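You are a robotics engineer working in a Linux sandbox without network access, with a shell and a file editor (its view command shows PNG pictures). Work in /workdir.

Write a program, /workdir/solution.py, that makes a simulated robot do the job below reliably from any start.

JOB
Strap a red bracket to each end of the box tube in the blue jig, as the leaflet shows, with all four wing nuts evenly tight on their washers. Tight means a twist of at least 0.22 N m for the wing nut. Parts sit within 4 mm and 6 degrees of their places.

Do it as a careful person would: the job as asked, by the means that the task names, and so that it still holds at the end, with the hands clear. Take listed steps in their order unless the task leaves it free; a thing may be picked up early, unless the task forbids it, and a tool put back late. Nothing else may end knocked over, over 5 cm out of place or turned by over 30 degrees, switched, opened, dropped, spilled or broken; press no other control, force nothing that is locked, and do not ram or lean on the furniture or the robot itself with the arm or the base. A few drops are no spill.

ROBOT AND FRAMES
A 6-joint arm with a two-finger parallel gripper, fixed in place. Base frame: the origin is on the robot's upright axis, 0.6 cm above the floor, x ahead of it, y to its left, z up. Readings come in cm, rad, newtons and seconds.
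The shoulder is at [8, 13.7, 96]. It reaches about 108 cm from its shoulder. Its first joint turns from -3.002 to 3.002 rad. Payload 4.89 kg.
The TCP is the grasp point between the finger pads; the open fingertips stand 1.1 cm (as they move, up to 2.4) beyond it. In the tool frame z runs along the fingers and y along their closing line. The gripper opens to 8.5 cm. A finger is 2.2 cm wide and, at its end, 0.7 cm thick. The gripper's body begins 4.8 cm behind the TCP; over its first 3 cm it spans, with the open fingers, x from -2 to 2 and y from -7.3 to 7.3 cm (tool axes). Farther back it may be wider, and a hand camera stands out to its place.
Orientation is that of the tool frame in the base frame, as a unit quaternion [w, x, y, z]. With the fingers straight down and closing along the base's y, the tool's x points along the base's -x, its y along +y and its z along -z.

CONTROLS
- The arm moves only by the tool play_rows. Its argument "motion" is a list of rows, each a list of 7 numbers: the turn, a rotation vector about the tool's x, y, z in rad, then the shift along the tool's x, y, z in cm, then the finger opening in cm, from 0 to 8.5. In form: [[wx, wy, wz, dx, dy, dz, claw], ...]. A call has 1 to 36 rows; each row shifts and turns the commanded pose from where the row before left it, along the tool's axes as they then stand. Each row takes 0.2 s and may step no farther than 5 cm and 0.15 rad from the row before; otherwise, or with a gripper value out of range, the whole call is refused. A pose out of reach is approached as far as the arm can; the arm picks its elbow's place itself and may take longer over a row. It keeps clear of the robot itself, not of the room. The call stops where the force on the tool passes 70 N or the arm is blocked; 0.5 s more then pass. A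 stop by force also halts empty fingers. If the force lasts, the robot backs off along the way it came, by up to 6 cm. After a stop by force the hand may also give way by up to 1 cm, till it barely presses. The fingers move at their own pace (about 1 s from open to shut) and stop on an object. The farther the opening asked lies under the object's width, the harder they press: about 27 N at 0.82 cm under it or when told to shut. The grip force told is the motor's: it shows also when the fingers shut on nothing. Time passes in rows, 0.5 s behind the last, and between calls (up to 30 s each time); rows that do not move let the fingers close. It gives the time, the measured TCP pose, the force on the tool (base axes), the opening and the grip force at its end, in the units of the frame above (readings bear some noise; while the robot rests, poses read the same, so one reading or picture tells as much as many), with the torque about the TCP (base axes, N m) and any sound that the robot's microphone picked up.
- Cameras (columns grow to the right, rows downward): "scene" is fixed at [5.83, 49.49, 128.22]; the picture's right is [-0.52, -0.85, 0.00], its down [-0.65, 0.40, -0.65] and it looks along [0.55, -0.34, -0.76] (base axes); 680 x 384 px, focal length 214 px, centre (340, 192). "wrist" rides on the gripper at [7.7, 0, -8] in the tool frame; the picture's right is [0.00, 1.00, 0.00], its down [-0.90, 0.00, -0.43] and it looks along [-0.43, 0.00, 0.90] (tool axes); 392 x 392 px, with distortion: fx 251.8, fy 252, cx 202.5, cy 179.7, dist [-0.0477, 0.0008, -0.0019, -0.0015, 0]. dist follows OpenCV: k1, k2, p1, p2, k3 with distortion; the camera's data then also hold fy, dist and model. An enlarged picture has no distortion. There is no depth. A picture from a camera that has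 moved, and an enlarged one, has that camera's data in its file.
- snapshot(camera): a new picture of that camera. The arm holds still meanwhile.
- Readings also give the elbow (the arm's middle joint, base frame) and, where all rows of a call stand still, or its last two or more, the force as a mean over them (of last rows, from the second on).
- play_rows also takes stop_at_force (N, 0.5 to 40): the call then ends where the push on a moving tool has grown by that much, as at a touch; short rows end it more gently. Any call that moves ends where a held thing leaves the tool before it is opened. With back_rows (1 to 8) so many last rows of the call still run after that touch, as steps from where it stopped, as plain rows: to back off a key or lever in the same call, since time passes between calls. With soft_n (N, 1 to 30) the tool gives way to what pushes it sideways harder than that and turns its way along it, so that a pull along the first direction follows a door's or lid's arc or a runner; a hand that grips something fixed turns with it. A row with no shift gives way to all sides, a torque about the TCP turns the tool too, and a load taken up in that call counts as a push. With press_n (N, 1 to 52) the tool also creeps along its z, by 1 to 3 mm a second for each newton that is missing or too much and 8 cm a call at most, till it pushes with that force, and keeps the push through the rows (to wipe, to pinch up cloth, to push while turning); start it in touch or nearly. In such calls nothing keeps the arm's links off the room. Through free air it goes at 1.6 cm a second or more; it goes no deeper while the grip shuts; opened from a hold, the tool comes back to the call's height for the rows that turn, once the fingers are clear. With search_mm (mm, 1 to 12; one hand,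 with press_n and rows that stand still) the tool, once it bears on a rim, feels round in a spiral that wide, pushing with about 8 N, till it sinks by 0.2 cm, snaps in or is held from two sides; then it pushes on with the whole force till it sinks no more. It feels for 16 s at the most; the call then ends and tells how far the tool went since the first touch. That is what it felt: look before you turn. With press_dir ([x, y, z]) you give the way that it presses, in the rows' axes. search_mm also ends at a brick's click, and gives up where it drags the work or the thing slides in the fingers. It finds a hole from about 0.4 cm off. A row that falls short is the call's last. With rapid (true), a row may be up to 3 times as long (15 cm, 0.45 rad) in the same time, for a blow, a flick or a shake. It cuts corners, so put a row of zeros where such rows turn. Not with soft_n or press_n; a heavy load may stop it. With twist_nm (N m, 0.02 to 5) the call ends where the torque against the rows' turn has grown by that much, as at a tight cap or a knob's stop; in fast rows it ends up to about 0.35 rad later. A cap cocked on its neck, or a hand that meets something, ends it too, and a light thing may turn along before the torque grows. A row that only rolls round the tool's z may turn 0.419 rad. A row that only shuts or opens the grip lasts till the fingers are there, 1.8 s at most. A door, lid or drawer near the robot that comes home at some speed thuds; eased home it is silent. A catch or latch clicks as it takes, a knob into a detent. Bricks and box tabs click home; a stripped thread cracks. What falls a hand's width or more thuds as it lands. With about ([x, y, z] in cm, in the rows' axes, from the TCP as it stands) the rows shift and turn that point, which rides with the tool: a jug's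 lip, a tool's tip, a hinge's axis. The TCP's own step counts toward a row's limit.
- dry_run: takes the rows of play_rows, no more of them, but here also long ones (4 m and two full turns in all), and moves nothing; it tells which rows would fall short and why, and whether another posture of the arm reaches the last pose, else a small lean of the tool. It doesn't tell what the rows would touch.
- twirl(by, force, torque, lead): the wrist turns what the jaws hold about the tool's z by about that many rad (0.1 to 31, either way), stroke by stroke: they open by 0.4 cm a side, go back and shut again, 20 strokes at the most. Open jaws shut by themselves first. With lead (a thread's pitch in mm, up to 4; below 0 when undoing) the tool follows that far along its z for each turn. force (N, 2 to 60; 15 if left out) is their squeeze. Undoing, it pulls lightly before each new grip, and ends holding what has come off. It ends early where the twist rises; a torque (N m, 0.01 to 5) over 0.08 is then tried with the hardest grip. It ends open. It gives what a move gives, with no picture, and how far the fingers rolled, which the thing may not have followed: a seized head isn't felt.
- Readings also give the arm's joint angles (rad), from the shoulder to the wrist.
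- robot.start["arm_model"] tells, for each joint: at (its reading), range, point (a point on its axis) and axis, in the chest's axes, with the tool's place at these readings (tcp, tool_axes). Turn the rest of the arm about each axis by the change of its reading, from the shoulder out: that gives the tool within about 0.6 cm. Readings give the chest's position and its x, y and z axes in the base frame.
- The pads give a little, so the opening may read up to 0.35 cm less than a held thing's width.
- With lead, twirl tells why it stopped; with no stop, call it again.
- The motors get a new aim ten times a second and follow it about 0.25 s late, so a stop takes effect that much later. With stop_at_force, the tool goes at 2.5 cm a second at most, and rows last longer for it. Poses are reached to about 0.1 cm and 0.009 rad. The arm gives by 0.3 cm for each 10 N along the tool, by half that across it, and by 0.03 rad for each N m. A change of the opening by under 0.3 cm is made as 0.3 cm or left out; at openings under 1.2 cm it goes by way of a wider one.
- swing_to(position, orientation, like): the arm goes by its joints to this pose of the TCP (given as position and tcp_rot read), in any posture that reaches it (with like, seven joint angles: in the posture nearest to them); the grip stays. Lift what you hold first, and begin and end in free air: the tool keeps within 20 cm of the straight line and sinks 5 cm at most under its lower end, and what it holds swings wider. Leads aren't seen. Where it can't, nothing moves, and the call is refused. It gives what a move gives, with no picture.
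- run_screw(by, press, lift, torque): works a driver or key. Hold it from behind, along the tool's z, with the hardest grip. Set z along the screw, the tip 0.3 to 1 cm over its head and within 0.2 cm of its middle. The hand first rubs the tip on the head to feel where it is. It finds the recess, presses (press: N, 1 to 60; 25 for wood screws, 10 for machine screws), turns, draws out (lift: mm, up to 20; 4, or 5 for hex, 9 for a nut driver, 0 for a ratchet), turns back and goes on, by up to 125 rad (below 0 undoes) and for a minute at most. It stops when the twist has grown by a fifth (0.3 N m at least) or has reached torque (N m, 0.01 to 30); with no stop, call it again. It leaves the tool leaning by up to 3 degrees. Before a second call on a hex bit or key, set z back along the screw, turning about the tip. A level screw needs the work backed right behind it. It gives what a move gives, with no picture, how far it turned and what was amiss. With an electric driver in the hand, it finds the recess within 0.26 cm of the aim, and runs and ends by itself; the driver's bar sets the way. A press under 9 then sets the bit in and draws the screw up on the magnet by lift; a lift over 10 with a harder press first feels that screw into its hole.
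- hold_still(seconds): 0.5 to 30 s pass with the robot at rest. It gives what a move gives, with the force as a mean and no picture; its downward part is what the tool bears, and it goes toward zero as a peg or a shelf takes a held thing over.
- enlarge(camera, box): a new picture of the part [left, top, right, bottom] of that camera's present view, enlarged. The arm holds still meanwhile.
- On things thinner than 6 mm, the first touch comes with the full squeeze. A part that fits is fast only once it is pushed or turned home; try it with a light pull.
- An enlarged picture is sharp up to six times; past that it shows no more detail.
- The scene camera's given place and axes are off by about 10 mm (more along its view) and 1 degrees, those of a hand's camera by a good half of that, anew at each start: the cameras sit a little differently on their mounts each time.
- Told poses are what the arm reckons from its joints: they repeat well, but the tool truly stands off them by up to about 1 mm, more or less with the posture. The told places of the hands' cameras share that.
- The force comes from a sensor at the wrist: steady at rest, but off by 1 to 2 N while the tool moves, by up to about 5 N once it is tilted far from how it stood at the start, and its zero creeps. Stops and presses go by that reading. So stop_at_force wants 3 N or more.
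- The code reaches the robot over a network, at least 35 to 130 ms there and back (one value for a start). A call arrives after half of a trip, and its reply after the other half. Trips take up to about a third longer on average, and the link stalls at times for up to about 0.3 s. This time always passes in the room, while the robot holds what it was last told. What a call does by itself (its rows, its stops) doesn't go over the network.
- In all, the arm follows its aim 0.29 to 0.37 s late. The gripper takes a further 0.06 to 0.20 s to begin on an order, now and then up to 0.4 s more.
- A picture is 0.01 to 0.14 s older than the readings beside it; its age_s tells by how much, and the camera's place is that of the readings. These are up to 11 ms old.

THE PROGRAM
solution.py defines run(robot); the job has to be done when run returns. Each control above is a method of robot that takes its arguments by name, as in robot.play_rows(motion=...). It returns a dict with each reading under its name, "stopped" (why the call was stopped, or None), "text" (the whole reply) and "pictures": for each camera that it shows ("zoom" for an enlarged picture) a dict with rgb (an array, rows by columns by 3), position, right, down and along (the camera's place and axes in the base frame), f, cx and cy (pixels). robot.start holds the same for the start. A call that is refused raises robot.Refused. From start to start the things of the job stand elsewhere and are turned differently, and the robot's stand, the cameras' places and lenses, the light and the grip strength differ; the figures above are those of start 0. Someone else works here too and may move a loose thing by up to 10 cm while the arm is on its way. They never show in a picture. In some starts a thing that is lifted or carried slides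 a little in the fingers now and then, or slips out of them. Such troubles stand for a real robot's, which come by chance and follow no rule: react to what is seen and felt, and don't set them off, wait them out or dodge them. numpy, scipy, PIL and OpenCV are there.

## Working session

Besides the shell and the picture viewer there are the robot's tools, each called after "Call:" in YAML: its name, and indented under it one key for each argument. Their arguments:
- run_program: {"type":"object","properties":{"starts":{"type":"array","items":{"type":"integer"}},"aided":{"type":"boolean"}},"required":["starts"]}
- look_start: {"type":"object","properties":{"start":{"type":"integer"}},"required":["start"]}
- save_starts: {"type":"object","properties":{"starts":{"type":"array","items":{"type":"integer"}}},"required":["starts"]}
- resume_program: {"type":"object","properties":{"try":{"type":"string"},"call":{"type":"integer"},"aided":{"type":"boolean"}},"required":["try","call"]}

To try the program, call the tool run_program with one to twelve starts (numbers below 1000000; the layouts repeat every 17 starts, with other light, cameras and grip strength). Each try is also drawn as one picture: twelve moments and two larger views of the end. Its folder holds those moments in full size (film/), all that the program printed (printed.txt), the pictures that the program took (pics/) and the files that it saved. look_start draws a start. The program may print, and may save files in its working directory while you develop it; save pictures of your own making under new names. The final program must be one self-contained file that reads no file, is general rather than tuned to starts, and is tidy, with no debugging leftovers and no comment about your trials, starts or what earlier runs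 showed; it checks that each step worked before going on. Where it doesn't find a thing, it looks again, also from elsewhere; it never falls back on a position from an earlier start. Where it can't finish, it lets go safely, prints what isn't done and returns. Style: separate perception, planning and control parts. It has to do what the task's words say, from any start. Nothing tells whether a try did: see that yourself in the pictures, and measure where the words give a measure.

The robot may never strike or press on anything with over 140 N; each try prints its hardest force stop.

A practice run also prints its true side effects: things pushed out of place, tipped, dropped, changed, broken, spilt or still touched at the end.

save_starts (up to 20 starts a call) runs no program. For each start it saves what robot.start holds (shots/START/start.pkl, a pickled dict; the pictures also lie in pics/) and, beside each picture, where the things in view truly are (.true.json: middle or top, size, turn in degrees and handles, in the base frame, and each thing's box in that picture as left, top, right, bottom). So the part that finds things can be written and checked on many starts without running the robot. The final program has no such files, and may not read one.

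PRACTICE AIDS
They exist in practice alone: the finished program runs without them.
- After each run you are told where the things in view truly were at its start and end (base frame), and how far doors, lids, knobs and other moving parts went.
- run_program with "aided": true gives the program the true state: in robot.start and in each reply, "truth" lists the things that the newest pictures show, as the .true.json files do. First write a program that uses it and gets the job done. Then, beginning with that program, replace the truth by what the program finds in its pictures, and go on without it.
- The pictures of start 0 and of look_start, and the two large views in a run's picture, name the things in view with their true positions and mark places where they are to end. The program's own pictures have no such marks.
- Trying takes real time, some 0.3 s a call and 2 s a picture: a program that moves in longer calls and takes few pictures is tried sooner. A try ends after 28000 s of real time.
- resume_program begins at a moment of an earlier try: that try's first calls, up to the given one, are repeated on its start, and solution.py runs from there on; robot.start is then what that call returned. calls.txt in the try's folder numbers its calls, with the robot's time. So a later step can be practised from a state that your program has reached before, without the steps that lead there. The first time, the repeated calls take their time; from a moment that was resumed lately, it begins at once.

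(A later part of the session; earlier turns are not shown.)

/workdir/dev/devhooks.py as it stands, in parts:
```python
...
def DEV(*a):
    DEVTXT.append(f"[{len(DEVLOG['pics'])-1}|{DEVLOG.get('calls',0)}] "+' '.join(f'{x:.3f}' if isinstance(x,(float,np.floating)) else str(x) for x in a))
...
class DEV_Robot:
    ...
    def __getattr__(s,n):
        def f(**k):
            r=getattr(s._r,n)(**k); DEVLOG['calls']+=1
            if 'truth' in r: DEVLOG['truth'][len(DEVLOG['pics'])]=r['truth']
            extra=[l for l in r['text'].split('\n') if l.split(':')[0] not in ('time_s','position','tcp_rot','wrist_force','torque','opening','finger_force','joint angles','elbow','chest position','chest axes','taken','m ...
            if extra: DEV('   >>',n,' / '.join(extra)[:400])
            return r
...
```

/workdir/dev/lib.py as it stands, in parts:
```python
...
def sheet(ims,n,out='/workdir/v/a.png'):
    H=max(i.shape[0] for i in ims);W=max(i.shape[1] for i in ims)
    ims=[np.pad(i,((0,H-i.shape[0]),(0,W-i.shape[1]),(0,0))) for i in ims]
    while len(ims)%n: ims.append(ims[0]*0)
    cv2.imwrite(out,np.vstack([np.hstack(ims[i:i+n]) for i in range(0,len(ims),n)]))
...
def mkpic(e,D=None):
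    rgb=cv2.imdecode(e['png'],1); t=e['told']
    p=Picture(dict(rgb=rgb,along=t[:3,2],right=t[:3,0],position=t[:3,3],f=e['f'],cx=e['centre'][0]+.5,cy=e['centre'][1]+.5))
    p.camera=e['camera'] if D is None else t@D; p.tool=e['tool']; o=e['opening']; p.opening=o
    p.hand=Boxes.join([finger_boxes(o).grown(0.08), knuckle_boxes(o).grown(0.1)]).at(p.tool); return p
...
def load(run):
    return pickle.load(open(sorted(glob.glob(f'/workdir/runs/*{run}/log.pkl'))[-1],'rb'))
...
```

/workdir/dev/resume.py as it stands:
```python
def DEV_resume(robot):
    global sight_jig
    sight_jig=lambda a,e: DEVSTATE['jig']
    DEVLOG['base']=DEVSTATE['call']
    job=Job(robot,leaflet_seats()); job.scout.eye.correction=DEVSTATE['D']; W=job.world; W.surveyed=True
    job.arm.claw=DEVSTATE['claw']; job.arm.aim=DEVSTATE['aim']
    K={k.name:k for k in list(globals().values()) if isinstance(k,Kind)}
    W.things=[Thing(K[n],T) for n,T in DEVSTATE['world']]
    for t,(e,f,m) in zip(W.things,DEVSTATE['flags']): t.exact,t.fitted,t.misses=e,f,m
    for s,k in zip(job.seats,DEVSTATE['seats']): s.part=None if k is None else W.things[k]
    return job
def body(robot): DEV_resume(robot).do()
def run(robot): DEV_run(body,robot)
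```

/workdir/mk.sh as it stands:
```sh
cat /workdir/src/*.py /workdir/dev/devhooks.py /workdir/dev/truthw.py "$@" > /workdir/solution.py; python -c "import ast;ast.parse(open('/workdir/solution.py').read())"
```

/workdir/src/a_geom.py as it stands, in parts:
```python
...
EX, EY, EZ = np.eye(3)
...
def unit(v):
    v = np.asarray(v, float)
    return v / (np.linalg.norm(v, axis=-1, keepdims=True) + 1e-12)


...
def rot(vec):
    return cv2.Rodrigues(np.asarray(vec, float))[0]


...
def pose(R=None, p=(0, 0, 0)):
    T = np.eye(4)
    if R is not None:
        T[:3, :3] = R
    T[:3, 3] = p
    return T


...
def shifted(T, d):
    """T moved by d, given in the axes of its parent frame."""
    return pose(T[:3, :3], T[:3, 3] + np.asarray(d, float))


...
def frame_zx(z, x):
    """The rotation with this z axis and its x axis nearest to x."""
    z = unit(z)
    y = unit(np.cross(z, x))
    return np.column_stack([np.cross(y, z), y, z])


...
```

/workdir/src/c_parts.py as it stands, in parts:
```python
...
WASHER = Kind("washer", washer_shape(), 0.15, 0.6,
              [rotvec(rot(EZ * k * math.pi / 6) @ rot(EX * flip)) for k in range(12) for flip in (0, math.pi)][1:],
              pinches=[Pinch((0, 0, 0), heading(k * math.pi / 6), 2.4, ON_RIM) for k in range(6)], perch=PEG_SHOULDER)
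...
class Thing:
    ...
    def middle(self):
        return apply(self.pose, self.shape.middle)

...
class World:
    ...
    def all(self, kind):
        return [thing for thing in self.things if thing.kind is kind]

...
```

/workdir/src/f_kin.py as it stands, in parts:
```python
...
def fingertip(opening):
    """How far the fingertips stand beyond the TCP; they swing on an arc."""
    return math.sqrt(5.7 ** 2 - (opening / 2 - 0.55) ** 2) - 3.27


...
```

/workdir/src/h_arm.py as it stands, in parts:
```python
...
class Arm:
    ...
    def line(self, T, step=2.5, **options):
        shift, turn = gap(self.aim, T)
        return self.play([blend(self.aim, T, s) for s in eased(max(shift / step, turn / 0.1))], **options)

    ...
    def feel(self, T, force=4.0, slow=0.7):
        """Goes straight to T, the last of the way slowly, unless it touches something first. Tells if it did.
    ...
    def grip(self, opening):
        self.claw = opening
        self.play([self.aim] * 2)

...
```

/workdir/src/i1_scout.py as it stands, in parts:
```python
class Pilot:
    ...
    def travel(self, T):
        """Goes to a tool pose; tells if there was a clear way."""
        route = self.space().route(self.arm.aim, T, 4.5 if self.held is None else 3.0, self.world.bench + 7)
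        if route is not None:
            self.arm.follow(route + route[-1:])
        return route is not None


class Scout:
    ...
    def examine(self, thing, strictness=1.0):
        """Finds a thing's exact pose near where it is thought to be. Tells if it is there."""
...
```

```bash
cd /workdir && cut -c1-200 runs/024_start7/log.txt
```

```text
[2|8] at rest 0.710 0.697 dz -0.018 turn 0.019
[2|8] examine washer 0.71 at [  0.5  -14.77  -0.72] tilt 0.0 moved [-0.01  0.08  0.02] [-0.6 -0.3  1.9] | truth-fit [ 0.06 -0.04  0.04] tilt 0
[2|16] 0.150 1.700 0.000 pressed 0.000 3.500  grip 1.730 0.900 0.220 [0.3 0.  9.9]
[2|20]    >> play_rows stops so far: 1, the hardest at 125 N / stopped in row 1: the force on the tool passed its limit at 125 N (the readings are from after the stop); the commanded pose is now the m
[2|20] 0.150 1.700 0.130 pressed 0.000 5.800  grip 1.630 0.000 0.260 [-0.4  1.1  6.2]
[2|21]    >> play_rows stops so far: 1, the hardest at 125 N
[2|22]    >> play_rows stops so far: 1, the hardest at 125 N
[2|23]    >> play_rows stops so far: 1, the hardest at 125 N
[2|24]    >> play_rows stops so far: 1, the hardest at 125 N
[2|24] 0.150 1.700 0.260 pressed 0.010 8.400  grip 2.240 27.900 0.040 [-1.1  0.2 10.3]
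[2|25]    >> play_rows stops so far: 1, the hardest at 125 N
[2|26]    >> play_rows stops so far: 1, the hardest at 125 N
[2|27]    >> play_rows stops so far: 1, the hardest at 125 N
[2|28]    >> play_rows stops so far: 2, the hardest at 125 N / stopped in row 1: the force on the tool passed its limit at 70 N (the readings are from after the stop); the commanded pose is now the me
[2|28] 0.150 1.700 0.390 pressed 0.000 8.000  grip 1.630 0.000 0.240 [-0.8 -0.3  4.6]
[2|29]    >> play_rows stops so far: 2, the hardest at 125 N
[2|30]    >> play_rows stops so far: 2, the hardest at 125 N
[2|31]    >> play_rows stops so far: 2, the hardest at 125 N
[2|32]    >> play_rows stops so far: 2, the hardest at 125 N
[2|32] 0.150 1.700 0.520 pressed 0.020 9.700  grip 1.670 1.400 0.230 [-1.8 -0.3 14.1]
[2|33]    >> play_rows stops so far: 2, the hardest at 125 N
[2|34]    >> play_rows stops so far: 2, the hardest at 125 N
[2|35]    >> play_rows stops so far: 2, the hardest at 125 N
[2|36]    >> play_rows stops so far: 2, the hardest at 125 N
[2|36] 0.150 1.700 0.650 pressed 0.000 9.600  grip 1.730 0.300 0.250 [-1.4 -0.1 13.3]
[2|37]    >> play_rows stops so far: 2, the hardest at 125 N
[2|38]    >> play_rows stops so far: 2, the hardest at 125 N
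[2|39]    >> play_rows stops so far: 2, the hardest at 125 N
[2|40]    >> play_rows stops so far: 2, the hardest at 125 N
[2|40] 0.150 1.700 0.780 pressed -0.020 7.600  grip 1.730 1.500 0.250 [-3.1 -1.3 15.5]
[2|41]    >> play_rows stops so far: 2, the hardest at 125 N
[2|42]    >> play_rows stops so far: 2, the hardest at 125 N
[2|43]    >> play_rows stops so far: 2, the hardest at 125 N
[2|44]    >> play_rows stops so far: 2, the hardest at 125 N
[2|44] -0.050 1.700 0.000 pressed -0.020 4.800  grip 1.730 0.000 0.250 [-1.7 -0.9 10.3]
[2|45]    >> play_rows stops so far: 2, the hardest at 125 N
[2|46]    >> play_rows stops so far: 2, the hardest at 125 N
[2|47]    >> play_rows stops so far: 2, the hardest at 125 N
[2|48]    >> play_rows stops so far: 2, the hardest at 125 N
[2|48] -0.050 1.700 0.130 pressed -0.010 4.900  grip 1.630 0.100 0.260 [-1.4 -0.3 10. ]
[2|49]    >> play_rows stops so far: 2, the hardest at 125 N
[2|50]    >> play_rows stops so far: 2, the hardest at 125 N
[2|51]    >> play_rows stops so far: 2, the hardest at 125 N
[2|52]    >> play_rows stops so far: 2, the hardest at 125 N
[2|52] -0.050 1.700 0.260 pressed -0.010 4.500  grip 2.200 30.900 0.050 [-0.9 -0.3  5.1]
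[2|53]    >> play_rows stops so far: 2, the hardest at 125 N
[2|54]    >> play_rows stops so far: 2, the hardest at 125 N
[2|55]    >> play_rows stops so far: 2, the hardest at 125 N
[2|56]    >> play_rows stops so far: 2, the hardest at 125 N
[2|56] -0.050 1.700 0.390 pressed -0.010 4.600  grip 1.670 0.100 0.240 [-1.8 -0.5 10.5]
[2|57]    >> play_rows stops so far: 2, the hardest at 125 N
[2|58]    >> play_rows stops so far: 2, the hardest at 125 N
[2|59]    >> play_rows stops so far: 2, the hardest at 125 N
[2|60]    >> play_rows stops so far: 2, the hardest at 125 N
[2|60] -0.050 1.700 0.520 pressed 0.000 4.300  grip 1.520 0.500 0.250 [-2.4  0.9 10. ]
[2|61]    >> play_rows stops so far: 2, the hardest at 125 N
[2|62]    >> play_rows stops so far: 2, the hardest at 125 N
[2|63]    >> play_rows stops so far: 2, the hardest at 125 N
[2|64]    >> play_rows stops so far: 2, the hardest at 125 N
[2|64] -0.050 1.700 0.650 pressed -0.010 6.200  grip 1.670 0.000 0.230 [-1.4 -0.6 10.5]
[2|65]    >> play_rows stops so far: 2, the hardest at 125 N
[2|66]    >> play_rows stops so far: 2, the hardest at 125 N
[2|67]    >> play_rows stops so far: 2, the hardest at 125 N
[2|68]    >> play_rows stops so far: 2, the hardest at 125 N
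[2|68] -0.050 1.700 0.780 pressed -0.010 5.300  grip 1.670 0.200 0.230 [-1.4 -0.3 10.3]
[2|69]    >> play_rows stops so far: 2, the hardest at 125 N
[2|70]    >> play_rows stops so far: 2, the hardest at 125 N
[2|71]    >> play_rows stops so far: 2, the hardest at 125 N
[2|72]    >> play_rows stops so far: 2, the hardest at 125 N
[2|72] 0.150 0 0.000 pressed 0.000 10.100  grip 0.000 59.100 0.210 [-1.9 -1.  16.2]
[2|73]    >> play_rows stops so far: 2, the hardest at 125 N
[2|74]    >> play_rows stops so far: 2, the hardest at 125 N
[2|75]    >> play_rows stops so far: 2, the hardest at 125 N
[2|76]    >> play_rows stops so far: 2, the hardest at 125 N
[2|76] 0.150 0 0.130 pressed -0.020 10.000  grip 2.200 62.600 0.050 [-2.5 -1.7 13.6]
[2|77]    >> play_rows stops so far: 2, the hardest at 125 N
[2|78]    >> play_rows stops so far: 2, the hardest at 125 N
[2|79]    >> play_rows stops so far: 2, the hardest at 125 N
[2|80]    >> play_rows stops so far: 2, the hardest at 125 N
[2|80] 0.150 0 0.260 pressed -0.020 10.700  grip 0.000 58.600 0.200 [-1.2 -2.  16.3]
[2|81]    >> play_rows stops so far: 2, the hardest at 125 N
[2|82]    >> play_rows stops so far: 2, the hardest at 125 N
[2|83]    >> play_rows stops so far: 2, the hardest at 125 N
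[2|84]    >> play_rows stops so far: 2, the hardest at 125 N
[2|84] 0.150 0 0.390 pressed -0.020 11.300  grip 0.000 58.600 0.200 [-2.  -1.4 16.1]
[2|85]    >> play_rows stops so far: 2, the hardest at 125 N
[2|86]    >> play_rows stops so far: 2, the hardest at 125 N
[2|87]    >> play_rows stops so far: 2, the hardest at 125 N
[2|88]    >> play_rows stops so far: 2, the hardest at 125 N
[2|88] 0.150 0 0.520 pressed 0.000 10.400  grip 0.000 58.800 0.200 [-1.9 -1.9 16.9]
[2|89]    >> play_rows stops so far: 2, the hardest at 125 N
[2|90]    >> play_rows stops so far: 2, the hardest at 125 N
[2|91]    >> play_rows stops so far: 2, the hardest at 125 N
[2|92]    >> play_rows stops so far: 2, the hardest at 125 N
[2|92] 0.150 0 0.650 pressed -0.010 10.100  grip 0.000 24.400 0.200 [-2.7 -1.  16.6]
[2|93]    >> play_rows stops so far: 2, the hardest at 125 N
[2|94]    >> play_rows stops so far: 2, the hardest at 125 N
[2|95]    >> play_rows stops so far: 2, the hardest at 125 N
[2|96]    >> play_rows stops so far: 2, the hardest at 125 N
[2|96] 0.150 0 0.780 pressed 0.140 14.400  grip 0.000 59.100 0.210 [-0.1  0.4 16.7]
[2|97]    >> play_rows stops so far: 2, the hardest at 125 N
[2|98]    >> play_rows stops so far: 2, the hardest at 125 N
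[2|99]    >> play_rows stops so far: 2, the hardest at 125 N
[3|101]    >> play_rows stops so far: 2, the hardest at 125 N
[4|103]    >> play_rows stops so far: 2, the hardest at 125 N
[5|104] recognise washer lying 0.710
[5|104] at rest 0.710 0.719 dz -0.001 turn 0.016
[5|104] examine washer 0.72 at [ -0.62 -14.96  -0.72] tilt 0.0 moved [-1.13 -0.19 -0.  ] [ 0.   0.  72.2] | truth-fit [ 0.04 -0.06  0.04] tilt 0
[5|104] real 145.654 cpu 1.564
```

```bash
cd /workdir && sed -i "s/and not l.startswith('joints allow')/and not l.startswith('joints allow') and not l.startswith('stops so far')/" dev/devhooks.py; grep -h "gripped.* of 2\.[34]" runs/01[3-9]*/log.txt runs/022*/log.txt | cut -c1-150; grep -h -i "washer" runs/014*/log.txt | head -20 | cut -c1-150; cat > /tmp/v.py <<'E'
exec(open('/workdir/dev/lib.py').read())
L=load('023_start7'); ims=[]
for i,(x,y) in ((4,(40,100)),(9,(20,100)),(8,(20,110))):
    p=mkpic(L['pics'][i]); im=p.rgb[y:y+110,x:x+125,::-1].astype(float); ims.append(cv2.resize(np.clip(im*1.9,0,255).astype(np.uint8),None,fx=4,fy=4,interpolation=cv2.INTER_CUBIC))
sheet(ims,3)
E
python /tmp/v.py
```

```text
[86|268] gripped 2.390 of 2.400 68.800 F [-0.3  0.4 -0.2] off [-0.051  0.037 -0.026]
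[94|293] gripped 2.360 of 2.400 68.400 F [-0.2  0.1  0.1] off [ 0.005  0.007 -0.019]
[102|320] gripped 2.360 of 2.400 68.800 F [-0.6  0.1  0.2] off [ 0.021  0.038 -0.022]
[110|345] gripped 2.200 of 2.400 68.900 F [-0.3 -0.1 -0.1] off [ 0.044 -0.008 -0.035]
[206|676] gripped 2.200 of 2.400 35.600 F [-0.5  0.2  0.6] off [ 0.023 -0.013  0.071]
[209|690] gripped 2.200 of 2.400 35.100 F [-1.   0.   0.4] off [ 0.013 -0.013  0.009]
[215|710] gripped 2.290 of 2.400 36.500 F [-1.5 -0.1  0.8] off [ 0.038 -0.005 -0.026]
[224|738] gripped 2.360 of 2.400 37.200 F [-1.   0.5  0.4] off [-0.012  0.02  -0.027]
[236|772] gripped 2.390 of 2.400 37.700 F [-1.2  0.8  0.7] off [ 0.013 -0.025 -0.002]
[248|806] gripped 2.360 of 2.400 37.100 F [-1.1  0.2  1. ] off [-0.018  0.055  0.004]
[120|357] gripped 2.200 of 2.400 31.900 F [-0.2  0.2 -0.3] off [0.006 0.011 0.021]
[123|371] gripped 2.200 of 2.400 32.600 F [-0.1  0.3  0.1] off [-0.045 -0.038  0.021]
[129|391] gripped 2.200 of 2.400 31.200 F [-0.4  0.5  0. ] off [ 0.021 -0.027  0.007]
[135|411] gripped 2.200 of 2.400 32.300 F [-0.8  0.9  2.4] off [-0.049 -0.02  -0.066]
[138|425] gripped 2.360 of 2.400 40.300 F [-0.4  0.5  2.5] off [ 0.033  0.02  -0.023]
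[144|452] gripped 1.670 of 2.395 0.400 F [-0.8  0.1  4. ] off [ 0.009  0.002 -0.128]
[147|469] gripped 1.670 of 2.395 0.300 F [-1.3 -0.1  3.4] off [ 0.022  0.059 -0.117]
[150|486] gripped 1.670 of 2.395 0.100 F [-0.7 -0.1  3.9] off [ 0.11  -0.034 -0.152]
[153|503] gripped 1.630 of 2.396 0.100 F [-1.2  0.6  2.8] off [-0.107 -0.061 -0.186]
[157|521] gripped 1.630 of 2.396 0.200 F [-0.4  0.1  3.3] off [ 0.095 -0.044 -0.106]
[161|539] gripped 1.630 of 2.395 0.200 F [-0.4  0.7  3.8] off [-0.012  0.015 -0.127]
[164|556] gripped 1.630 of 2.395 0.100 F [-0.1  0.3  0.9] off [ 0.098  0.042 -0.151]
[85|263] examine washer 0.830
[85|263] examine washer 0.83 at [20.73  5.44  1.5 ] tilt 0.1 moved [-0.06 -0.01 -0.  ] [-0.   0.1 -3.8] | truth-fit [ 0.06  0.01 -0.  ] tilt 0
[85|263] plan washer 13 checked; [(0, 0, 2.4, 1.1)]
[86|265] last look washer 0.76 at [20.77  5.41  1.5 ] tilt 0.1 moved [ 0.03 -0.03 -0.  ] [ 0.   0.  -9.4] | truth-fit [ 0.03  0.04 -0.  ] tilt 0
[87|270] in hand washer 0.80 at [20.73  5.42  5.49] tilt 2.2 moved [-0.03  0.01  0.01] [0.1 2.2 0. ] | truth-fit [-0.06  0.03 -0.01] tilt 0
[88|272] in hand washer 0.79 at [-9.4   4.06 10.1 ] tilt 0.3 moved [-0.01  0.01  0.02] [-0.2  0.1  0. ] | truth-fit [-0.01 -0.06  0.  ] tilt 2
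[90|282] examine washer 0.846
[90|282] examine washer 0.85 at [-9.45  4.    6.67] tilt 0.7 moved [-0.02 -0.05  0.02] [-0.3 -0.6  1.4] | truth-fit [ 0.03 -0.02 -0.07] tilt 0
[93|288] examine washer 0.804
[93|288] examine washer 0.80 at [26.71  4.79  1.5 ] tilt 1.5 moved [-0.06  0.09 -0.  ] [-0.6  1.4  3. ] | truth-fit [ 0.06 -0.09  0.  ] tilt 0
[93|288] plan washer 13 checked; [(2, 0, 2.4, 1.1)]
[94|290] last look washer 0.80 at [26.71  4.78  1.5 ] tilt 1.5 moved [-0.   -0.02 -0.  ] [  0.   -0.  -20.7] | truth-fit [ 0.06 -0.07  0.  ] tilt 0
[95|295] in hand washer 0.77 at [26.7   4.71  5.53] tilt 2.4 moved [-0.08  0.01  0.  ] [-0.4  2.7  0. ] | truth-fit [-0.01  0.07  0.03] tilt 0
[96|297] in hand washer 0.77 at [-9.39 -4.12 10.22] tilt 0.2 moved [-0.11  0.   -0.01] [ 0.1  0.  -0. ] | truth-fit [-0.01  0.01  0.13] tilt 2
[98|309] examine washer 0.846
[98|309] examine washer 0.85 at [-9.47 -4.14  6.66] tilt 1.7 moved [-0.02  0.01  0.01] [-1.  -1.5  1.2] | truth-fit [ 0.01 -0.03 -0.06] tilt 0
[101|315] examine washer 0.826
[101|315] examine washer 0.83 at [21.3  10.41  1.5 ] tilt 1.7 moved [-0.03  0.1   0.  ] [0.8 1.5 3.4] | truth-fit [ 0.03 -0.1  -0.  ] tilt 0
[101|315] plan washer 13 checked; [(2, 0, 2.4, 1.2)]
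[102|317] last look washer 0.82 at [21.31 10.43  1.5 ] tilt 1.7 moved [ 0.02  0.02 -0.  ] [-0.   0.   7.7] | truth-fit [ 0.02 -0.12 -0.  ] tilt 0
```

View /workdir/v/a.png

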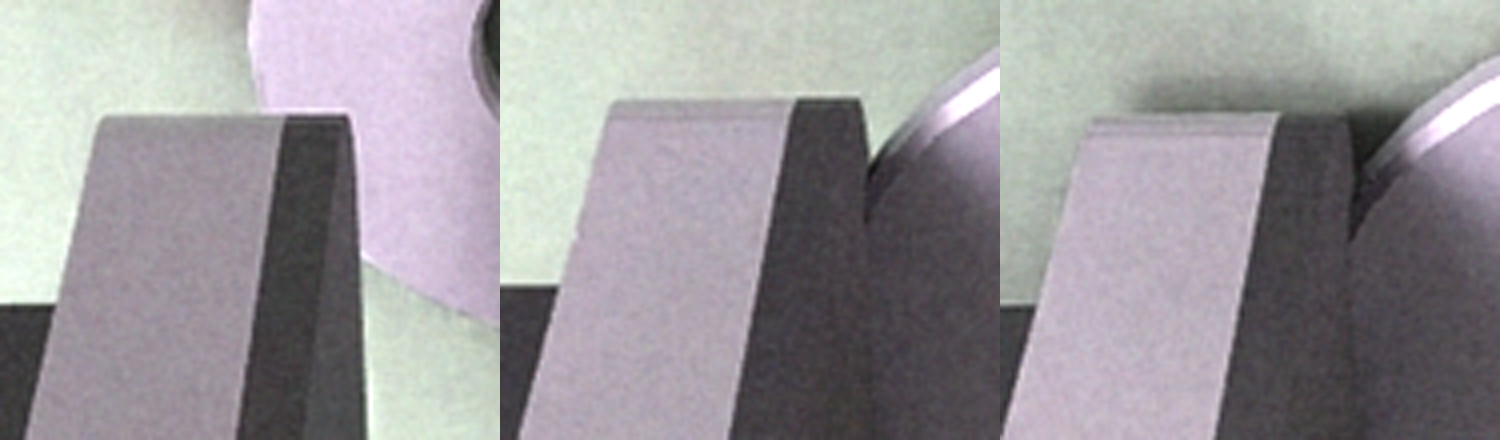

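```bash
cd /workdir
cat > dev/x10.py <<'E'
def body(robot):
    job=DEV_resume(robot); arm,W,H=job.arm,job.world,job.handler
    w=min(W.all(WASHER),key=lambda t:t.middle[2])
    for tilt in (0,0.5):
        job.scout.examine(w)
        def T(roll):
            R=W.jig[:3,:3]@rot(EZ*roll)@frame_zx(-EZ,EY)@rot(EY*tilt)
            return pose(R,w.middle-R@(-0.85*np.sign(R[2,0])*(tilt>0),0,fingertip(2.4)-.075*(tilt==0)))
        tool=T(0)
        if not job.pilot.travel(shifted(tool,4*EZ)): DEV('no way'); continue
        arm.grip(3.0)
        arm.feel(shifted(tool,0.4*EZ),slow=.1); t=arm.feel(shifted(tool,-0.5*EZ),3.0,1.0); z=arm.pose[2,3]; DEV('touch',t,z-tool[2,3])
        for roll in np.arange(0,0.7,0.13):
            arm.line(shifted(T(roll),.6*EZ)); arm.aim=arm.pose; arm.line(pose(T(roll)[:3,:3],(*T(roll)[:2,3],z))); o=[f'{arm.pose[2,3]-z:.2f} {arm.force[2]}']
            for ask in (2.62,2.3,1.98):
                arm.grip(ask); o.append(f'| {arm.opening} {arm.squeeze} dz {arm.pose[2,3]-z:.2f} F {arm.force[2]}')
            DEV(tilt,roll,*o)
            arm.grip(3.0)
E
sh mk.sh dev/state.py dev/resume.py dev/x10.py
```

```text
(no output)
```

Call:
resume_program:
  try: "022_start7"
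  call: 455
  aided: true

```text
start 7: the program ran to its end; ended at 901 s after 56 calls; force stops 0; side effects: none; picture: runs/025_start7/film.png
truly, at the start (base frame, cm): box tube middle [13.9, 79.9, 76.3], turned -157.0 degrees; black bolt strap middle [48.5, 64.3, 73.8], turned -34.0 degrees; red angle bracket middle [23.7, 68.6, 77.1], turned -109.0 degrees; large washer middle [66.4, 38.0, 75.6], turned -138.0 degrees; large washer middle [70.4, 33.5, 75.6], turned -138.0 degrees; black bolt strap middle [62.8, 51.3, 73.8], turned -35.0 degrees; red angle bracket middle [30.9, 66.3, 77.1], turned -109.0 degrees; large washer middle [70.0, 41.3, 75.6], turned -138.0 degrees; large washer middle [74.1, 36.9, 75.6], turned -138.0 degrees; wing nut middle [67.7, 29.8, 75.3], turned 5.0 degrees; wing nut middle [54.5, 24.4, 74.1], turned -125.0 degrees; wing nut middle [58.8, 22.6, 74.1], turned -45.0 degrees; wing nut middle [76.7, 40.6, 74.1], turned 85.0 degrees; square picket middle [69.5, 14.6, 84.0], turned -41.0 degrees; square picket middle [72.5, 18.0, 84.0], turned -41.0 degrees; peg board middle [66.5, 34.1, 74.6], turned -48.0 degrees
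truly, at the end (base frame, cm): box tube middle [47.2, 47.6, 77.3], turned 139.0 degrees; red angle bracket middle [54.4, 41.2, 78.7], turned 48.0 degrees; large washer middle [37.8, 36.3, 73.4], turned 178.0 degrees; large washer middle [70.4, 33.5, 75.6], turned -138.0 degrees; black bolt strap middle [54.3, 41.4, 77.8], turned 48.0 degrees; red angle bracket middle [40.0, 54.0, 78.7], turned -132.0 degrees; large washer middle [70.1, 41.3, 75.6], turned -138.0 degrees; large washer middle [74.1, 36.9, 75.6], turned -138.0 degrees; wing nut middle [67.5, 29.8, 75.3], turned 5.0 degrees; wing nut middle [54.5, 24.4, 74.1], turned -125.0 degrees; wing nut middle [58.8, 22.6, 74.1], turned -45.0 degrees; wing nut middle [76.7, 40.6, 74.1], turned 85.0 degrees; peg board middle [66.6, 34.1, 74.6], turned -48.0 degrees; batten board middle [26.7, 67.6, 76.0], turned -19.0 degrees; square picket middle [69.5, 14.6, 84.0], turned -41.0 degrees; square picket middle [72.5, 18.0, 84.0], turned -41.0 degrees
```

```bash
cd /workdir && cut -c1-200 runs/025_start7/log.txt
```

```text
[2|8] at rest 0.706 0.707 dz -0.018 turn 0.014
[2|8] examine washer 0.71 at [  0.51 -14.77  -0.72] tilt 0.0 moved [-0.    0.08  0.02] [ -0.6  -0.2 -11.8] | truth-fit [ 0.06 -0.05  0.04] tilt 0
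[2|13] touch True -0.018
[2|18] 0 0.000 0.00 0.0 | 2.6 0.0 dz 0.03 F 0.4 | 2.28 0.0 dz 0.13 F 3.4 | 1.99 0.1 dz 0.23 F 5.9
[2|24] 0 0.130 0.00 -0.4 | 2.6 0.0 dz 0.03 F 0.6 | 2.28 0.5 dz 0.13 F 3.3 | 1.99 0.1 dz 0.22 F 5.0
[2|30] 0 0.260 0.04 0.0 | 2.6 0.0 dz 0.04 F -0.2 | 2.28 0.0 dz 0.05 F 0.5 | 2.2 14.7 dz 0.09 F 2.8
[2|36] 0 0.390 -0.01 -0.1 | 2.68 0.1 dz 0.00 F -0.2 | 2.28 0.0 dz 0.07 F 1.6 | 1.99 0.0 dz 0.22 F 5.0
[2|42] 0 0.520 0.10 -0.5 | 2.6 0.0 dz 0.09 F -0.4 | 2.32 0.0 dz 0.14 F 0.4 | 1.92 0.0 dz 0.24 F 3.9
[2|48] 0 0.650 0.02 -0.3 | 2.6 0.5 dz 0.03 F 0.2 | 2.32 0.5 dz 0.12 F 2.6 | 1.92 0.1 dz 0.26 F 5.6
[5|56] at rest 0.722 0.705 dz -0.005 turn 0.017
[5|56] examine washer 0.72 at [  0.43 -14.63  -0.72] tilt 0.0 moved [-0.07  0.14 -0.  ] [ 0.  -0.  -0.3] | truth-fit [ 0.   -0.04  0.04] tilt 0
[5|56] no way
[5|56] real 66.326 cpu 1.319
```

```bash
cd /workdir && cat > dev/x10.py <<'E'
def body(robot):
    job=DEV_resume(robot); arm,W,H=job.arm,job.world,job.handler
    w=min(W.all(WASHER),key=lambda t:t.middle[2])
    for tilt,rolls in ((-0.5,np.arange(0,0.7,0.13)),(-0.25,np.arange(0,0.7,0.13)),(0,np.arange(0.1,1.3,0.05))):
        job.scout.examine(w)
        def T(roll):
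            R=W.jig[:3,:3]@rot(EZ*roll)@frame_zx(-EZ,EY)@rot(EY*tilt)
            if R[:,2]@W.jig[:3,1]<0: R=R@rot(EY*-2*tilt)
            return pose(R,w.middle-R@(-0.85*np.sign(R[2,0])*(tilt!=0),0,fingertip(2.4)-.075*(tilt==0)))
        tool=T(0)
        if not job.pilot.travel(shifted(tool,4*EZ)): DEV('no way'); continue
        arm.grip(3.0)
        arm.feel(shifted(tool,0.4*EZ),slow=.1); t=arm.feel(shifted(tool,-0.5*EZ),3.0,1.0); z=arm.pose[2,3]; DEV('touch',t,z-tool[2,3])
        for roll in rolls:
            arm.line(shifted(T(roll),.6*EZ)); arm.aim=arm.pose; arm.line(pose(T(roll)[:3,:3],(*T(roll)[:2,3],z))); o=[f'{arm.pose[2,3]-z:.2f} {arm.force[2]}']
            for ask in (2.62,2.3,1.98,1.66):
                arm.grip(ask); o.append(f'| {arm.opening} {arm.squeeze} dz {arm.pose[2,3]-z:.2f} F {arm.force[2]}')
                if ask<2 and arm.squeeze<6: break
            DEV(tilt,roll,*o[:1],*o[2:])
            arm.grip(3.0)
        arm.line(shifted(arm.aim,4*EZ))
E
sh mk.sh dev/state.py dev/resume.py dev/x10.py
```

```text
(no output)
```

Call:
resume_program:
  try: "022_start7"
  call: 455
  aided: true

```text
start 7: the program ran to its end; ended at 1134 s after 217 calls; force stops 1, the hardest at 70 N; side effects: none; picture: runs/026_start7/film.png
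truly, at the start (base frame, cm): box tube middle [13.9, 79.9, 76.3], turned -157.0 degrees; black bolt strap middle [48.5, 64.3, 73.8], turned -34.0 degrees; red angle bracket middle [23.7, 68.6, 77.1], turned -109.0 degrees; large washer middle [66.4, 38.0, 75.6], turned -138.0 degrees; large washer middle [70.4, 33.5, 75.6], turned -138.0 degrees; black bolt strap middle [62.8, 51.3, 73.8], turned -35.0 degrees; red angle bracket middle [30.9, 66.3, 77.1], turned -109.0 degrees; large washer middle [70.0, 41.3, 75.6], turned -138.0 degrees; large washer middle [74.1, 36.9, 75.6], turned -138.0 degrees; wing nut middle [67.7, 29.8, 75.3], turned 5.0 degrees; wing nut middle [54.5, 24.4, 74.1], turned -125.0 degrees; wing nut middle [58.8, 22.6, 74.1], turned -45.0 degrees; wing nut middle [76.7, 40.6, 74.1], turned 85.0 degrees; square picket middle [69.5, 14.6, 84.0], turned -41.0 degrees; square picket middle [72.5, 18.0, 84.0], turned -41.0 degrees; peg board middle [66.5, 34.1, 74.6], turned -48.0 degrees
truly, at the end (base frame, cm): box tube middle [47.2, 47.6, 77.3], turned 139.0 degrees; red angle bracket middle [54.4, 41.2, 78.7], turned 48.0 degrees; large washer middle [37.9, 36.4, 73.4], turned 174.0 degrees; large washer middle [70.4, 33.5, 75.6], turned -138.0 degrees; black bolt strap middle [54.3, 41.4, 77.8], turned 48.0 degrees; red angle bracket middle [40.0, 54.0, 78.7], turned -132.0 degrees; large washer middle [70.1, 41.3, 75.6], turned -138.0 degrees; large washer middle [74.1, 36.9, 75.6], turned -138.0 degrees; wing nut middle [67.5, 29.8, 75.3], turned 5.0 degrees; wing nut middle [54.5, 24.4, 74.1], turned -125.0 degrees; wing nut middle [58.8, 22.6, 74.1], turned -45.0 degrees; wing nut middle [76.7, 40.6, 74.1], turned 85.0 degrees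; peg board middle [66.6, 34.1, 74.6], turned -48.0 degrees; batten board middle [26.7, 67.6, 76.0], turned -19.0 degrees; square picket middle [69.5, 14.6, 84.0], turned -41.0 degrees; square picket middle [72.5, 18.0, 84.0], turned -41.0 degrees
```

```bash
cd /workdir && cut -c1-200 $(ls -d runs/*_start7 | tail -1)/log.txt
```

```text
[2|8] at rest 0.712 0.702 dz -0.012 turn 0.016
[2|8] examine washer 0.71 at [  0.51 -14.77  -0.72] tilt 0.0 moved [-0.    0.08  0.02] [-0.5 -0.3 12.7] | truth-fit [ 0.06 -0.05  0.04] tilt 0
[2|8] no way
[5|14] at rest 0.729 0.731 dz -0.022 turn 0.011
[5|14] examine washer 0.73 at [  0.51 -14.77  -0.72] tilt 0.0 moved [ 0. -0.  0.] [ 0.  -0.   2.1] | truth-fit [ 0.06 -0.04  0.04] tilt 0
[5|19] touch True -0.029
[5|24] -0.250 0.000 0.03 -0.1 | 2.32 0.6 dz 0.08 F 2.2 | 2.03 0.7 dz 0.16 F 5.9
[5|30] -0.250 0.130 0.06 -0.3 | 2.28 0.1 dz 0.06 F -0.3 | 1.77 0.3 dz 0.23 F 3.4
[5|37] -0.250 0.260 0.02 0.1 | 2.36 0.4 dz 0.04 F 0.3 | 2.2 17.8 dz 0.06 F -0.1 | 2.2 32.2 dz 0.06 F -0.2
[5|44] -0.250 0.390 0.00 -0.2 | 2.28 0.3 dz 0.04 F 0.5 | 2.2 18.6 dz 0.05 F -0.1 | 2.2 32.8 dz 0.05 F -0.1
[5|50] -0.250 0.520 0.01 0.5 | 2.28 0.5 dz 0.06 F 0.5 | 1.81 1.0 dz 0.16 F 3.7
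[5|56] -0.250 0.650 0.02 0.2 | 2.32 0.1 dz 0.06 F 0.0 | 2.03 0.1 dz 0.11 F 1.5
[8|65] at rest 0.698 0.702 dz -0.031 turn 0.011
[8|65] examine washer 0.70 at [  0.36 -14.5   -0.72] tilt 0.0 moved [-0.15  0.28  0.  ] [0.  0.  7.5] | truth-fit [ 0.08 -0.03  0.04] tilt 0
[8|70] touch True -0.008
[8|75] 0 0.100 0.02 -0.5 | 2.28 0.0 dz 0.13 F 2.2 | 1.99 0.1 dz 0.22 F 4.5
[8|81] 0 0.150 0.02 -0.5 | 2.28 0.6 dz 0.07 F 1.2 | 1.99 0.1 dz 0.22 F 6.3
[8|87] 0 0.200 -0.01 1.4 | 2.28 0.8 dz 0.03 F 2.3 | 1.92 4.3 dz 0.22 F 7.0
[8|94]    >> play_rows stopped in row 2: the held thing left the tool; the commanded pose is now the measured one
[8|94] 0 0.250 0.03 -0.3 | 2.28 0.0 dz 0.04 F 0.3 | 2.2 15.3 dz 0.07 F 0.5 | 1.56 0.0 dz 0.26 F 0.3
[8|100] 0 0.300 0.18 3.0 | 2.28 1.1 dz 0.22 F 4.9 | 1.99 1.0 dz 0.24 F 5.3
[8|106] 0 0.350 0.15 4.3 | 2.32 0.8 dz 0.20 F 5.5 | 2.03 1.2 dz 0.23 F 5.5
[8|112] 0 0.400 -0.01 0.0 | 2.32 0.2 dz 0.03 F 2.1 | 1.99 0.1 dz 0.21 F 6.1
[8|118] 0 0.450 0.02 -0.1 | 2.32 0.7 dz 0.06 F 2.1 | 1.92 0.1 dz 0.23 F 6.5
[8|124] 0 0.500 0.03 -0.3 | 2.32 0.6 dz 0.07 F 0.5 | 1.92 0.5 dz 0.23 F 4.6
[8|130] 0 0.550 0.03 -0.4 | 2.36 0.3 dz 0.09 F 1.2 | 1.92 0.0 dz 0.25 F 6.0
[8|136] 0 0.600 -0.01 0.4 | 2.36 0.3 dz 0.08 F 1.5 | 2.03 0.5 dz 0.21 F 4.7
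[8|142] 0 0.650 0.00 -0.1 | 2.36 1.3 dz 0.03 F 2.8 | 1.96 0.0 dz 0.23 F 6.9
[8|148] 0 0.700 0.01 -0.3 | 2.28 0.8 dz 0.16 F 3.1 | 1.99 1.1 dz 0.22 F 6.2
[8|154] 0 0.750 -0.01 -0.2 | 2.28 0.4 dz 0.15 F 3.2 | 1.99 0.2 dz 0.21 F 6.8
[8|160] 0 0.800 0.04 -0.4 | 2.28 0.1 dz 0.13 F 2.8 | 1.99 0.3 dz 0.20 F 5.3
[8|166] 0 0.850 -0.02 0.7 | 2.28 0.1 dz 0.09 F 2.4 | 1.99 0.0 dz 0.22 F 5.6
[8|172] 0 0.900 0.00 -0.3 | 2.28 0.3 dz 0.03 F 2.6 | 1.99 0.0 dz 0.21 F 7.1
[8|179]    >> play_rows stopped in row 1: the force on the tool passed its limit at 70 N (the readings are from after the stop); the commanded pose is now the measured one
[8|179] 0 0.950 -0.01 0.9 | 2.28 0.0 dz 0.03 F 0.2 | 2.2 16.5 dz 0.03 F 2.5 | 2.13 29.0 dz 0.13 F 2.4
[8|185] 0 1.000 0.15 5.2 | 2.32 1.0 dz 0.22 F 5.9 | 1.99 0.7 dz 0.23 F 5.7
[8|191] 0 1.050 0.16 4.0 | 2.32 1.0 dz 0.20 F 5.9 | 2.03 0.4 dz 0.20 F 5.3
[8|197] 0 1.100 -0.02 0.1 | 2.32 0.0 dz 0.02 F 0.6 | 1.92 0.0 dz 0.24 F 4.4
[8|203] 0 1.150 0.03 0.2 | 2.32 0.1 dz 0.04 F -0.1 | 1.99 0.5 dz 0.21 F 5.2
[8|209] 0 1.200 0.00 -0.2 | 2.28 0.1 dz 0.07 F 1.8 | 1.84 0.0 dz 0.24 F 5.9
[8|215] 0 1.250 0.00 0.0 | 2.28 0.0 dz 0.16 F 3.5 | 1.96 0.0 dz 0.22 F 6.4
[8|217] real 229.301 cpu 2.257
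```

```bash
cd /workdir && cat > dev/x10.py <<'E'
def body(robot):
    job=DEV_resume(robot); arm,W,H=job.arm,job.world,job.handler
    w=min(W.all(WASHER),key=lambda t:t.middle[2])
    for tilt,off in ((0.12,0.2),(0.3,0.15),(0.3,0.4),(0.55,0.1),(0.85,0.0)):
        job.scout.examine(w)
        def T(roll):
            R=W.jig[:3,:3]@rot(EZ*(roll+math.pi/2))@frame_zx(-EZ,EY)@rot(EY*tilt)
            if R[2,0]<0: R=R@rot(EY*-2*tilt)
            return pose(R,w.middle-.075*EZ-off*unit(R[:,0]*(1,1,0))-R@(-1.1,0,fingertip(2.4)))
        tool=T(0)
        if not job.pilot.travel(shifted(tool,4*EZ)): DEV('no way'); continue
        arm.grip(3.2)
        arm.feel(shifted(tool,0.4*EZ),slow=.1); t=arm.feel(shifted(tool,-0.5*EZ),3.0,1.0); z=arm.pose[2,3]; DEV('touch',t,z-tool[2,3])
        for roll in np.arange(0,0.7,0.13):
            arm.line(shifted(T(roll),.6*EZ)); arm.aim=arm.pose; arm.line(pose(T(roll)[:3,:3],(*T(roll)[:2,3],z))); o=[f'{arm.pose[2,3]-z:.2f} {arm.force[2]}']
            for ask in (2.62,2.3,1.98,1.66):
                arm.grip(ask); o.append(f'| {arm.opening} {arm.squeeze} dz {arm.pose[2,3]-z:.2f} F {arm.force[2]}')
                if ask<2 and arm.squeeze<6: break
            DEV(tilt,roll,*o[:1],*o[2:])
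            arm.grip(3.2)
        arm.line(shifted(arm.aim,4*EZ))
E
sh mk.sh dev/state.py dev/resume.py dev/x10.py
```

```text
(no output)
```

Call:
resume_program:
  try: "022_start7"
  call: 455
  aided: true

```text
start 7: the program ran to its end; ended at 1178 s after 257 calls; force stops 1, the hardest at 70 N; side effects: none; picture: runs/027_start7/film.png
truly, at the start (base frame, cm): box tube middle [13.9, 79.9, 76.3], turned -157.0 degrees; black bolt strap middle [48.5, 64.3, 73.8], turned -34.0 degrees; red angle bracket middle [23.7, 68.6, 77.1], turned -109.0 degrees; large washer middle [66.4, 38.0, 75.6], turned -138.0 degrees; large washer middle [70.4, 33.5, 75.6], turned -138.0 degrees; black bolt strap middle [62.8, 51.3, 73.8], turned -35.0 degrees; red angle bracket middle [30.9, 66.3, 77.1], turned -109.0 degrees; large washer middle [70.0, 41.3, 75.6], turned -138.0 degrees; large washer middle [74.1, 36.9, 75.6], turned -138.0 degrees; wing nut middle [67.7, 29.8, 75.3], turned 5.0 degrees; wing nut middle [54.5, 24.4, 74.1], turned -125.0 degrees; wing nut middle [58.8, 22.6, 74.1], turned -45.0 degrees; wing nut middle [76.7, 40.6, 74.1], turned 85.0 degrees; square picket middle [69.5, 14.6, 84.0], turned -41.0 degrees; square picket middle [72.5, 18.0, 84.0], turned -41.0 degrees; peg board middle [66.5, 34.1, 74.6], turned -48.0 degrees
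truly, at the end (base frame, cm): box tube middle [47.1, 47.5, 77.3], turned 138.0 degrees; red angle bracket middle [61.0, 33.1, 77.0], turned 59.0 degrees; large washer middle [33.2, 37.7, 73.4], turned -138.0 degrees; large washer middle [70.5, 33.5, 75.6], turned -138.0 degrees; black bolt strap middle [54.3, 41.3, 77.8], turned 49.0 degrees; red angle bracket middle [39.9, 53.7, 78.7], turned -133.0 degrees; large washer middle [70.1, 41.3, 75.6], turned -138.0 degrees; large washer middle [74.2, 36.9, 75.6], turned -138.0 degrees; wing nut middle [67.5, 29.7, 75.3], turned 5.0 degrees; wing nut middle [76.7, 40.6, 74.1], turned 85.0 degrees; peg board middle [66.7, 34.0, 74.6], turned -48.0 degrees; batten board middle [26.7, 67.6, 76.0], turned -19.0 degrees; square picket middle [69.5, 14.6, 84.0], turned -41.0 degrees; square picket middle [72.5, 18.0, 84.0], turned -41.0 degrees; leaflet middle [66.5, 66.7, 88.0], turned -39.0 degrees; square picket middle [75.5, 21.4, 84.0], turned -41.0 degrees
```

```bash
cd /workdir && cut -c1-200 $(ls -d runs/*_start7 | tail -1)/log.txt | grep -v "at rest"
```

```text
[2|8] examine washer 0.72 at [  0.51 -14.77  -0.72] tilt 0.0 moved [-0.    0.08  0.02] [ -0.6  -0.2 -18.2] | truth-fit [ 0.06 -0.05  0.04] tilt 0
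[2|13] touch True -0.022
[2|18] 0.120 0.000 0.01 -0.2 | 2.36 2.0 dz 0.08 F 1.3 | 1.92 0.0 dz 0.22 F 5.6
[2|25] 0.120 0.130 -0.01 -0.4 | 2.24 1.1 dz 0.04 F 2.5 | 2.2 17.9 dz 0.04 F 3.0 | 2.2 32.1 dz 0.05 F 3.3
[2|32] 0.120 0.260 0.05 -0.3 | 2.28 0.1 dz 0.05 F 0.2 | 2.2 17.8 dz 0.06 F -0.3 | 2.2 32.5 dz 0.06 F 2.7
[2|39] 0.120 0.390 0.03 -0.4 | 2.36 0.9 dz 0.04 F 0.1 | 2.17 15.0 dz 0.10 F 2.7 | 2.17 25.3 dz 0.10 F 3.0
[2|46] 0.120 0.520 0.00 1.8 | 2.36 0.6 dz 0.04 F 3.1 | 2.24 12.4 dz 0.05 F 2.5 | 2.2 30.6 dz 0.06 F 2.8
[2|52]    >> play_rows stopped in row 2: the force on the tool passed its limit at 70 N (the readings are from after the stop); the commanded pose is now the measured one
[2|52] 0.120 0.650 0.02 -0.5 | 2.28 0.6 dz 0.05 F 0.6 | 1.96 0.1 dz 0.27 F -0.3
[5|61] examine washer 0.72 at [  0.61 -14.32  -0.73] tilt 0.0 moved [ 0.11  0.45 -0.  ] [-0.  -0.  31.4] | truth-fit [ 0.05 -0.01  0.04] tilt 0
[5|66] touch True -0.026
[5|72] 0.300 0.000 -0.01 -0.1 | 2.32 0.1 dz 0.06 F 0.0 | 2.2 12.1 dz 0.09 F 2.1 | 2.2 31.4 dz 0.09 F 2.6
[5|78]    >> play_rows stopped in row 2: the held thing left the tool; the commanded pose is now the measured one
[5|78] 0.300 0.130 0.03 -0.4 | 2.36 0.3 dz 0.05 F -0.2 | 1.96 0.0 dz 0.24 F 0.9
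[5|84]    >> play_rows stopped in row 2: the held thing left the tool; the commanded pose is now the measured one
[5|84] 0.300 0.260 0.02 -0.2 | 2.28 1.1 dz 0.08 F -0.5 | 1.99 0.0 dz 0.23 F 0.9
[5|90] 0.300 0.390 -0.03 0.4 | 2.32 0.1 dz 0.06 F 0.4 | 1.92 0.5 dz 0.15 F 2.0
[5|96] 0.300 0.520 -0.02 0.8 | 2.2 0.1 dz 0.06 F 2.6 | 1.96 0.4 dz 0.10 F 3.2
[5|102] 0.300 0.650 0.01 -0.7 | 2.32 0.2 dz 0.06 F -0.3 | 2.03 0.3 dz 0.10 F 0.6
[8|111] examine washer 0.73 at [  0.22 -14.61  -0.72] tilt 0.0 moved [-0.39 -0.29  0.  ] [-0.   0.   9.5] | truth-fit [0.   0.03 0.04] tilt 0
[8|116] touch True -0.006
[8|122] 0.300 0.000 0.01 -0.6 | 2.32 0.0 dz 0.03 F 0.0 | 2.2 19.5 dz 0.05 F 2.9 | 2.2 33.2 dz 0.05 F 2.6
[8|129] 0.300 0.130 0.03 -0.5 | 2.24 0.0 dz 0.06 F 0.0 | 2.2 18.4 dz 0.06 F -0.4 | 2.2 32.5 dz 0.07 F -0.7
[8|135] 0.300 0.260 0.01 -0.6 | 2.36 0.0 dz 0.03 F 0.0 | 1.96 0.8 dz 0.15 F 2.4
[8|141] 0.300 0.390 0.06 -0.8 | 2.28 0.1 dz 0.05 F -0.7 | 1.99 0.4 dz 0.11 F 1.5
[8|147] 0.300 0.520 0.03 -0.6 | 2.28 0.1 dz 0.04 F 0.3 | 1.99 0.6 dz 0.09 F 1.7
[8|153] 0.300 0.650 -0.02 -0.4 | 2.28 0.1 dz 0.06 F 0.1 | 1.99 0.5 dz 0.09 F 2.5
[11|162] examine washer 0.72 at [  0.09 -14.72  -0.73] tilt 0.0 moved [-0.14 -0.12 -0.  ] [ 0.   0.  14.4] | truth-fit [ 0.06 -0.07  0.04] tilt 0
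[11|167] touch True -0.030
[11|173] 0.550 0.000 0.04 -0.7 | 2.28 0.5 dz 0.08 F -0.2 | 2.24 18.3 dz 0.08 F 2.9 | 2.24 31.4 dz 0.08 F 2.5
[11|180] 0.550 0.130 0.04 -0.3 | 2.28 0.2 dz 0.08 F -0.2 | 2.2 17.6 dz 0.09 F 2.5 | 2.2 31.7 dz 0.09 F 3.1
[11|186] 0.550 0.260 0.03 -0.3 | 2.28 0.3 dz 0.08 F -0.2 | 1.81 0.0 dz 0.23 F 6.5
[11|193] 0.550 0.390 0.04 -0.4 | 2.32 0.2 dz 0.08 F -0.3 | 2.2 20.6 dz 0.10 F 1.4 | 2.2 32.8 dz 0.10 F 2.3
[11|200] 0.550 0.520 0.02 1.9 | 2.28 0.3 dz 0.07 F 2.9 | 2.24 17.9 dz 0.08 F 2.9 | 2.24 30.4 dz 0.09 F 2.9
[11|206] 0.550 0.650 0.03 -0.4 | 2.36 0.1 dz 0.06 F -0.2 | 1.96 0.1 dz 0.08 F -0.1
[14|215] recognise washer lying 0.745
[14|215] examine washer 0.75 at [ -0.41 -15.1   -0.72] tilt 0.0 moved [-0.49 -0.38  0.  ] [ 0.   0.  23.3] | truth-fit [ 0.04 -0.01  0.04] tilt 0
[14|220] touch True -0.001
[14|225]    >> play_rows stopped in row 2: the held thing left the tool; the commanded pose is now the measured one
[14|225] 0.850 0.000 -0.01 0.3 | 2.28 9.0 dz 0.03 F 3.2 | 1.88 0.0 dz 0.05 F 0.1
[14|231] 0.850 0.130 0.01 1.0 | 2.28 0.2 dz 0.05 F -0.4 | 1.99 0.2 dz 0.03 F 3.3
[14|237] 0.850 0.260 0.02 0.5 | 2.28 0.1 dz 0.03 F 2.6 | 1.99 0.3 dz 0.04 F -0.5
[14|243] 0.850 0.390 0.00 0.0 | 2.32 0.1 dz 0.04 F -0.5 | 1.99 0.0 dz 0.05 F -0.5
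[14|249] 0.850 0.520 0.02 -0.1 | 2.32 0.7 dz 0.03 F 1.1 | 1.99 0.3 dz 0.04 F 0.9
[14|255] 0.850 0.650 -0.01 3.5 | 2.32 1.0 dz 0.07 F 4.1 | 1.99 0.0 dz 0.07 F 3.3
[14|256]    >> play_rows out of reach, approached as far as the arm can: row 1 (row 1: the arm can't take that pose from this posture; short by 0.0 cm and 0.052 rad)
[14|257] real 262.635 cpu 2.630
```

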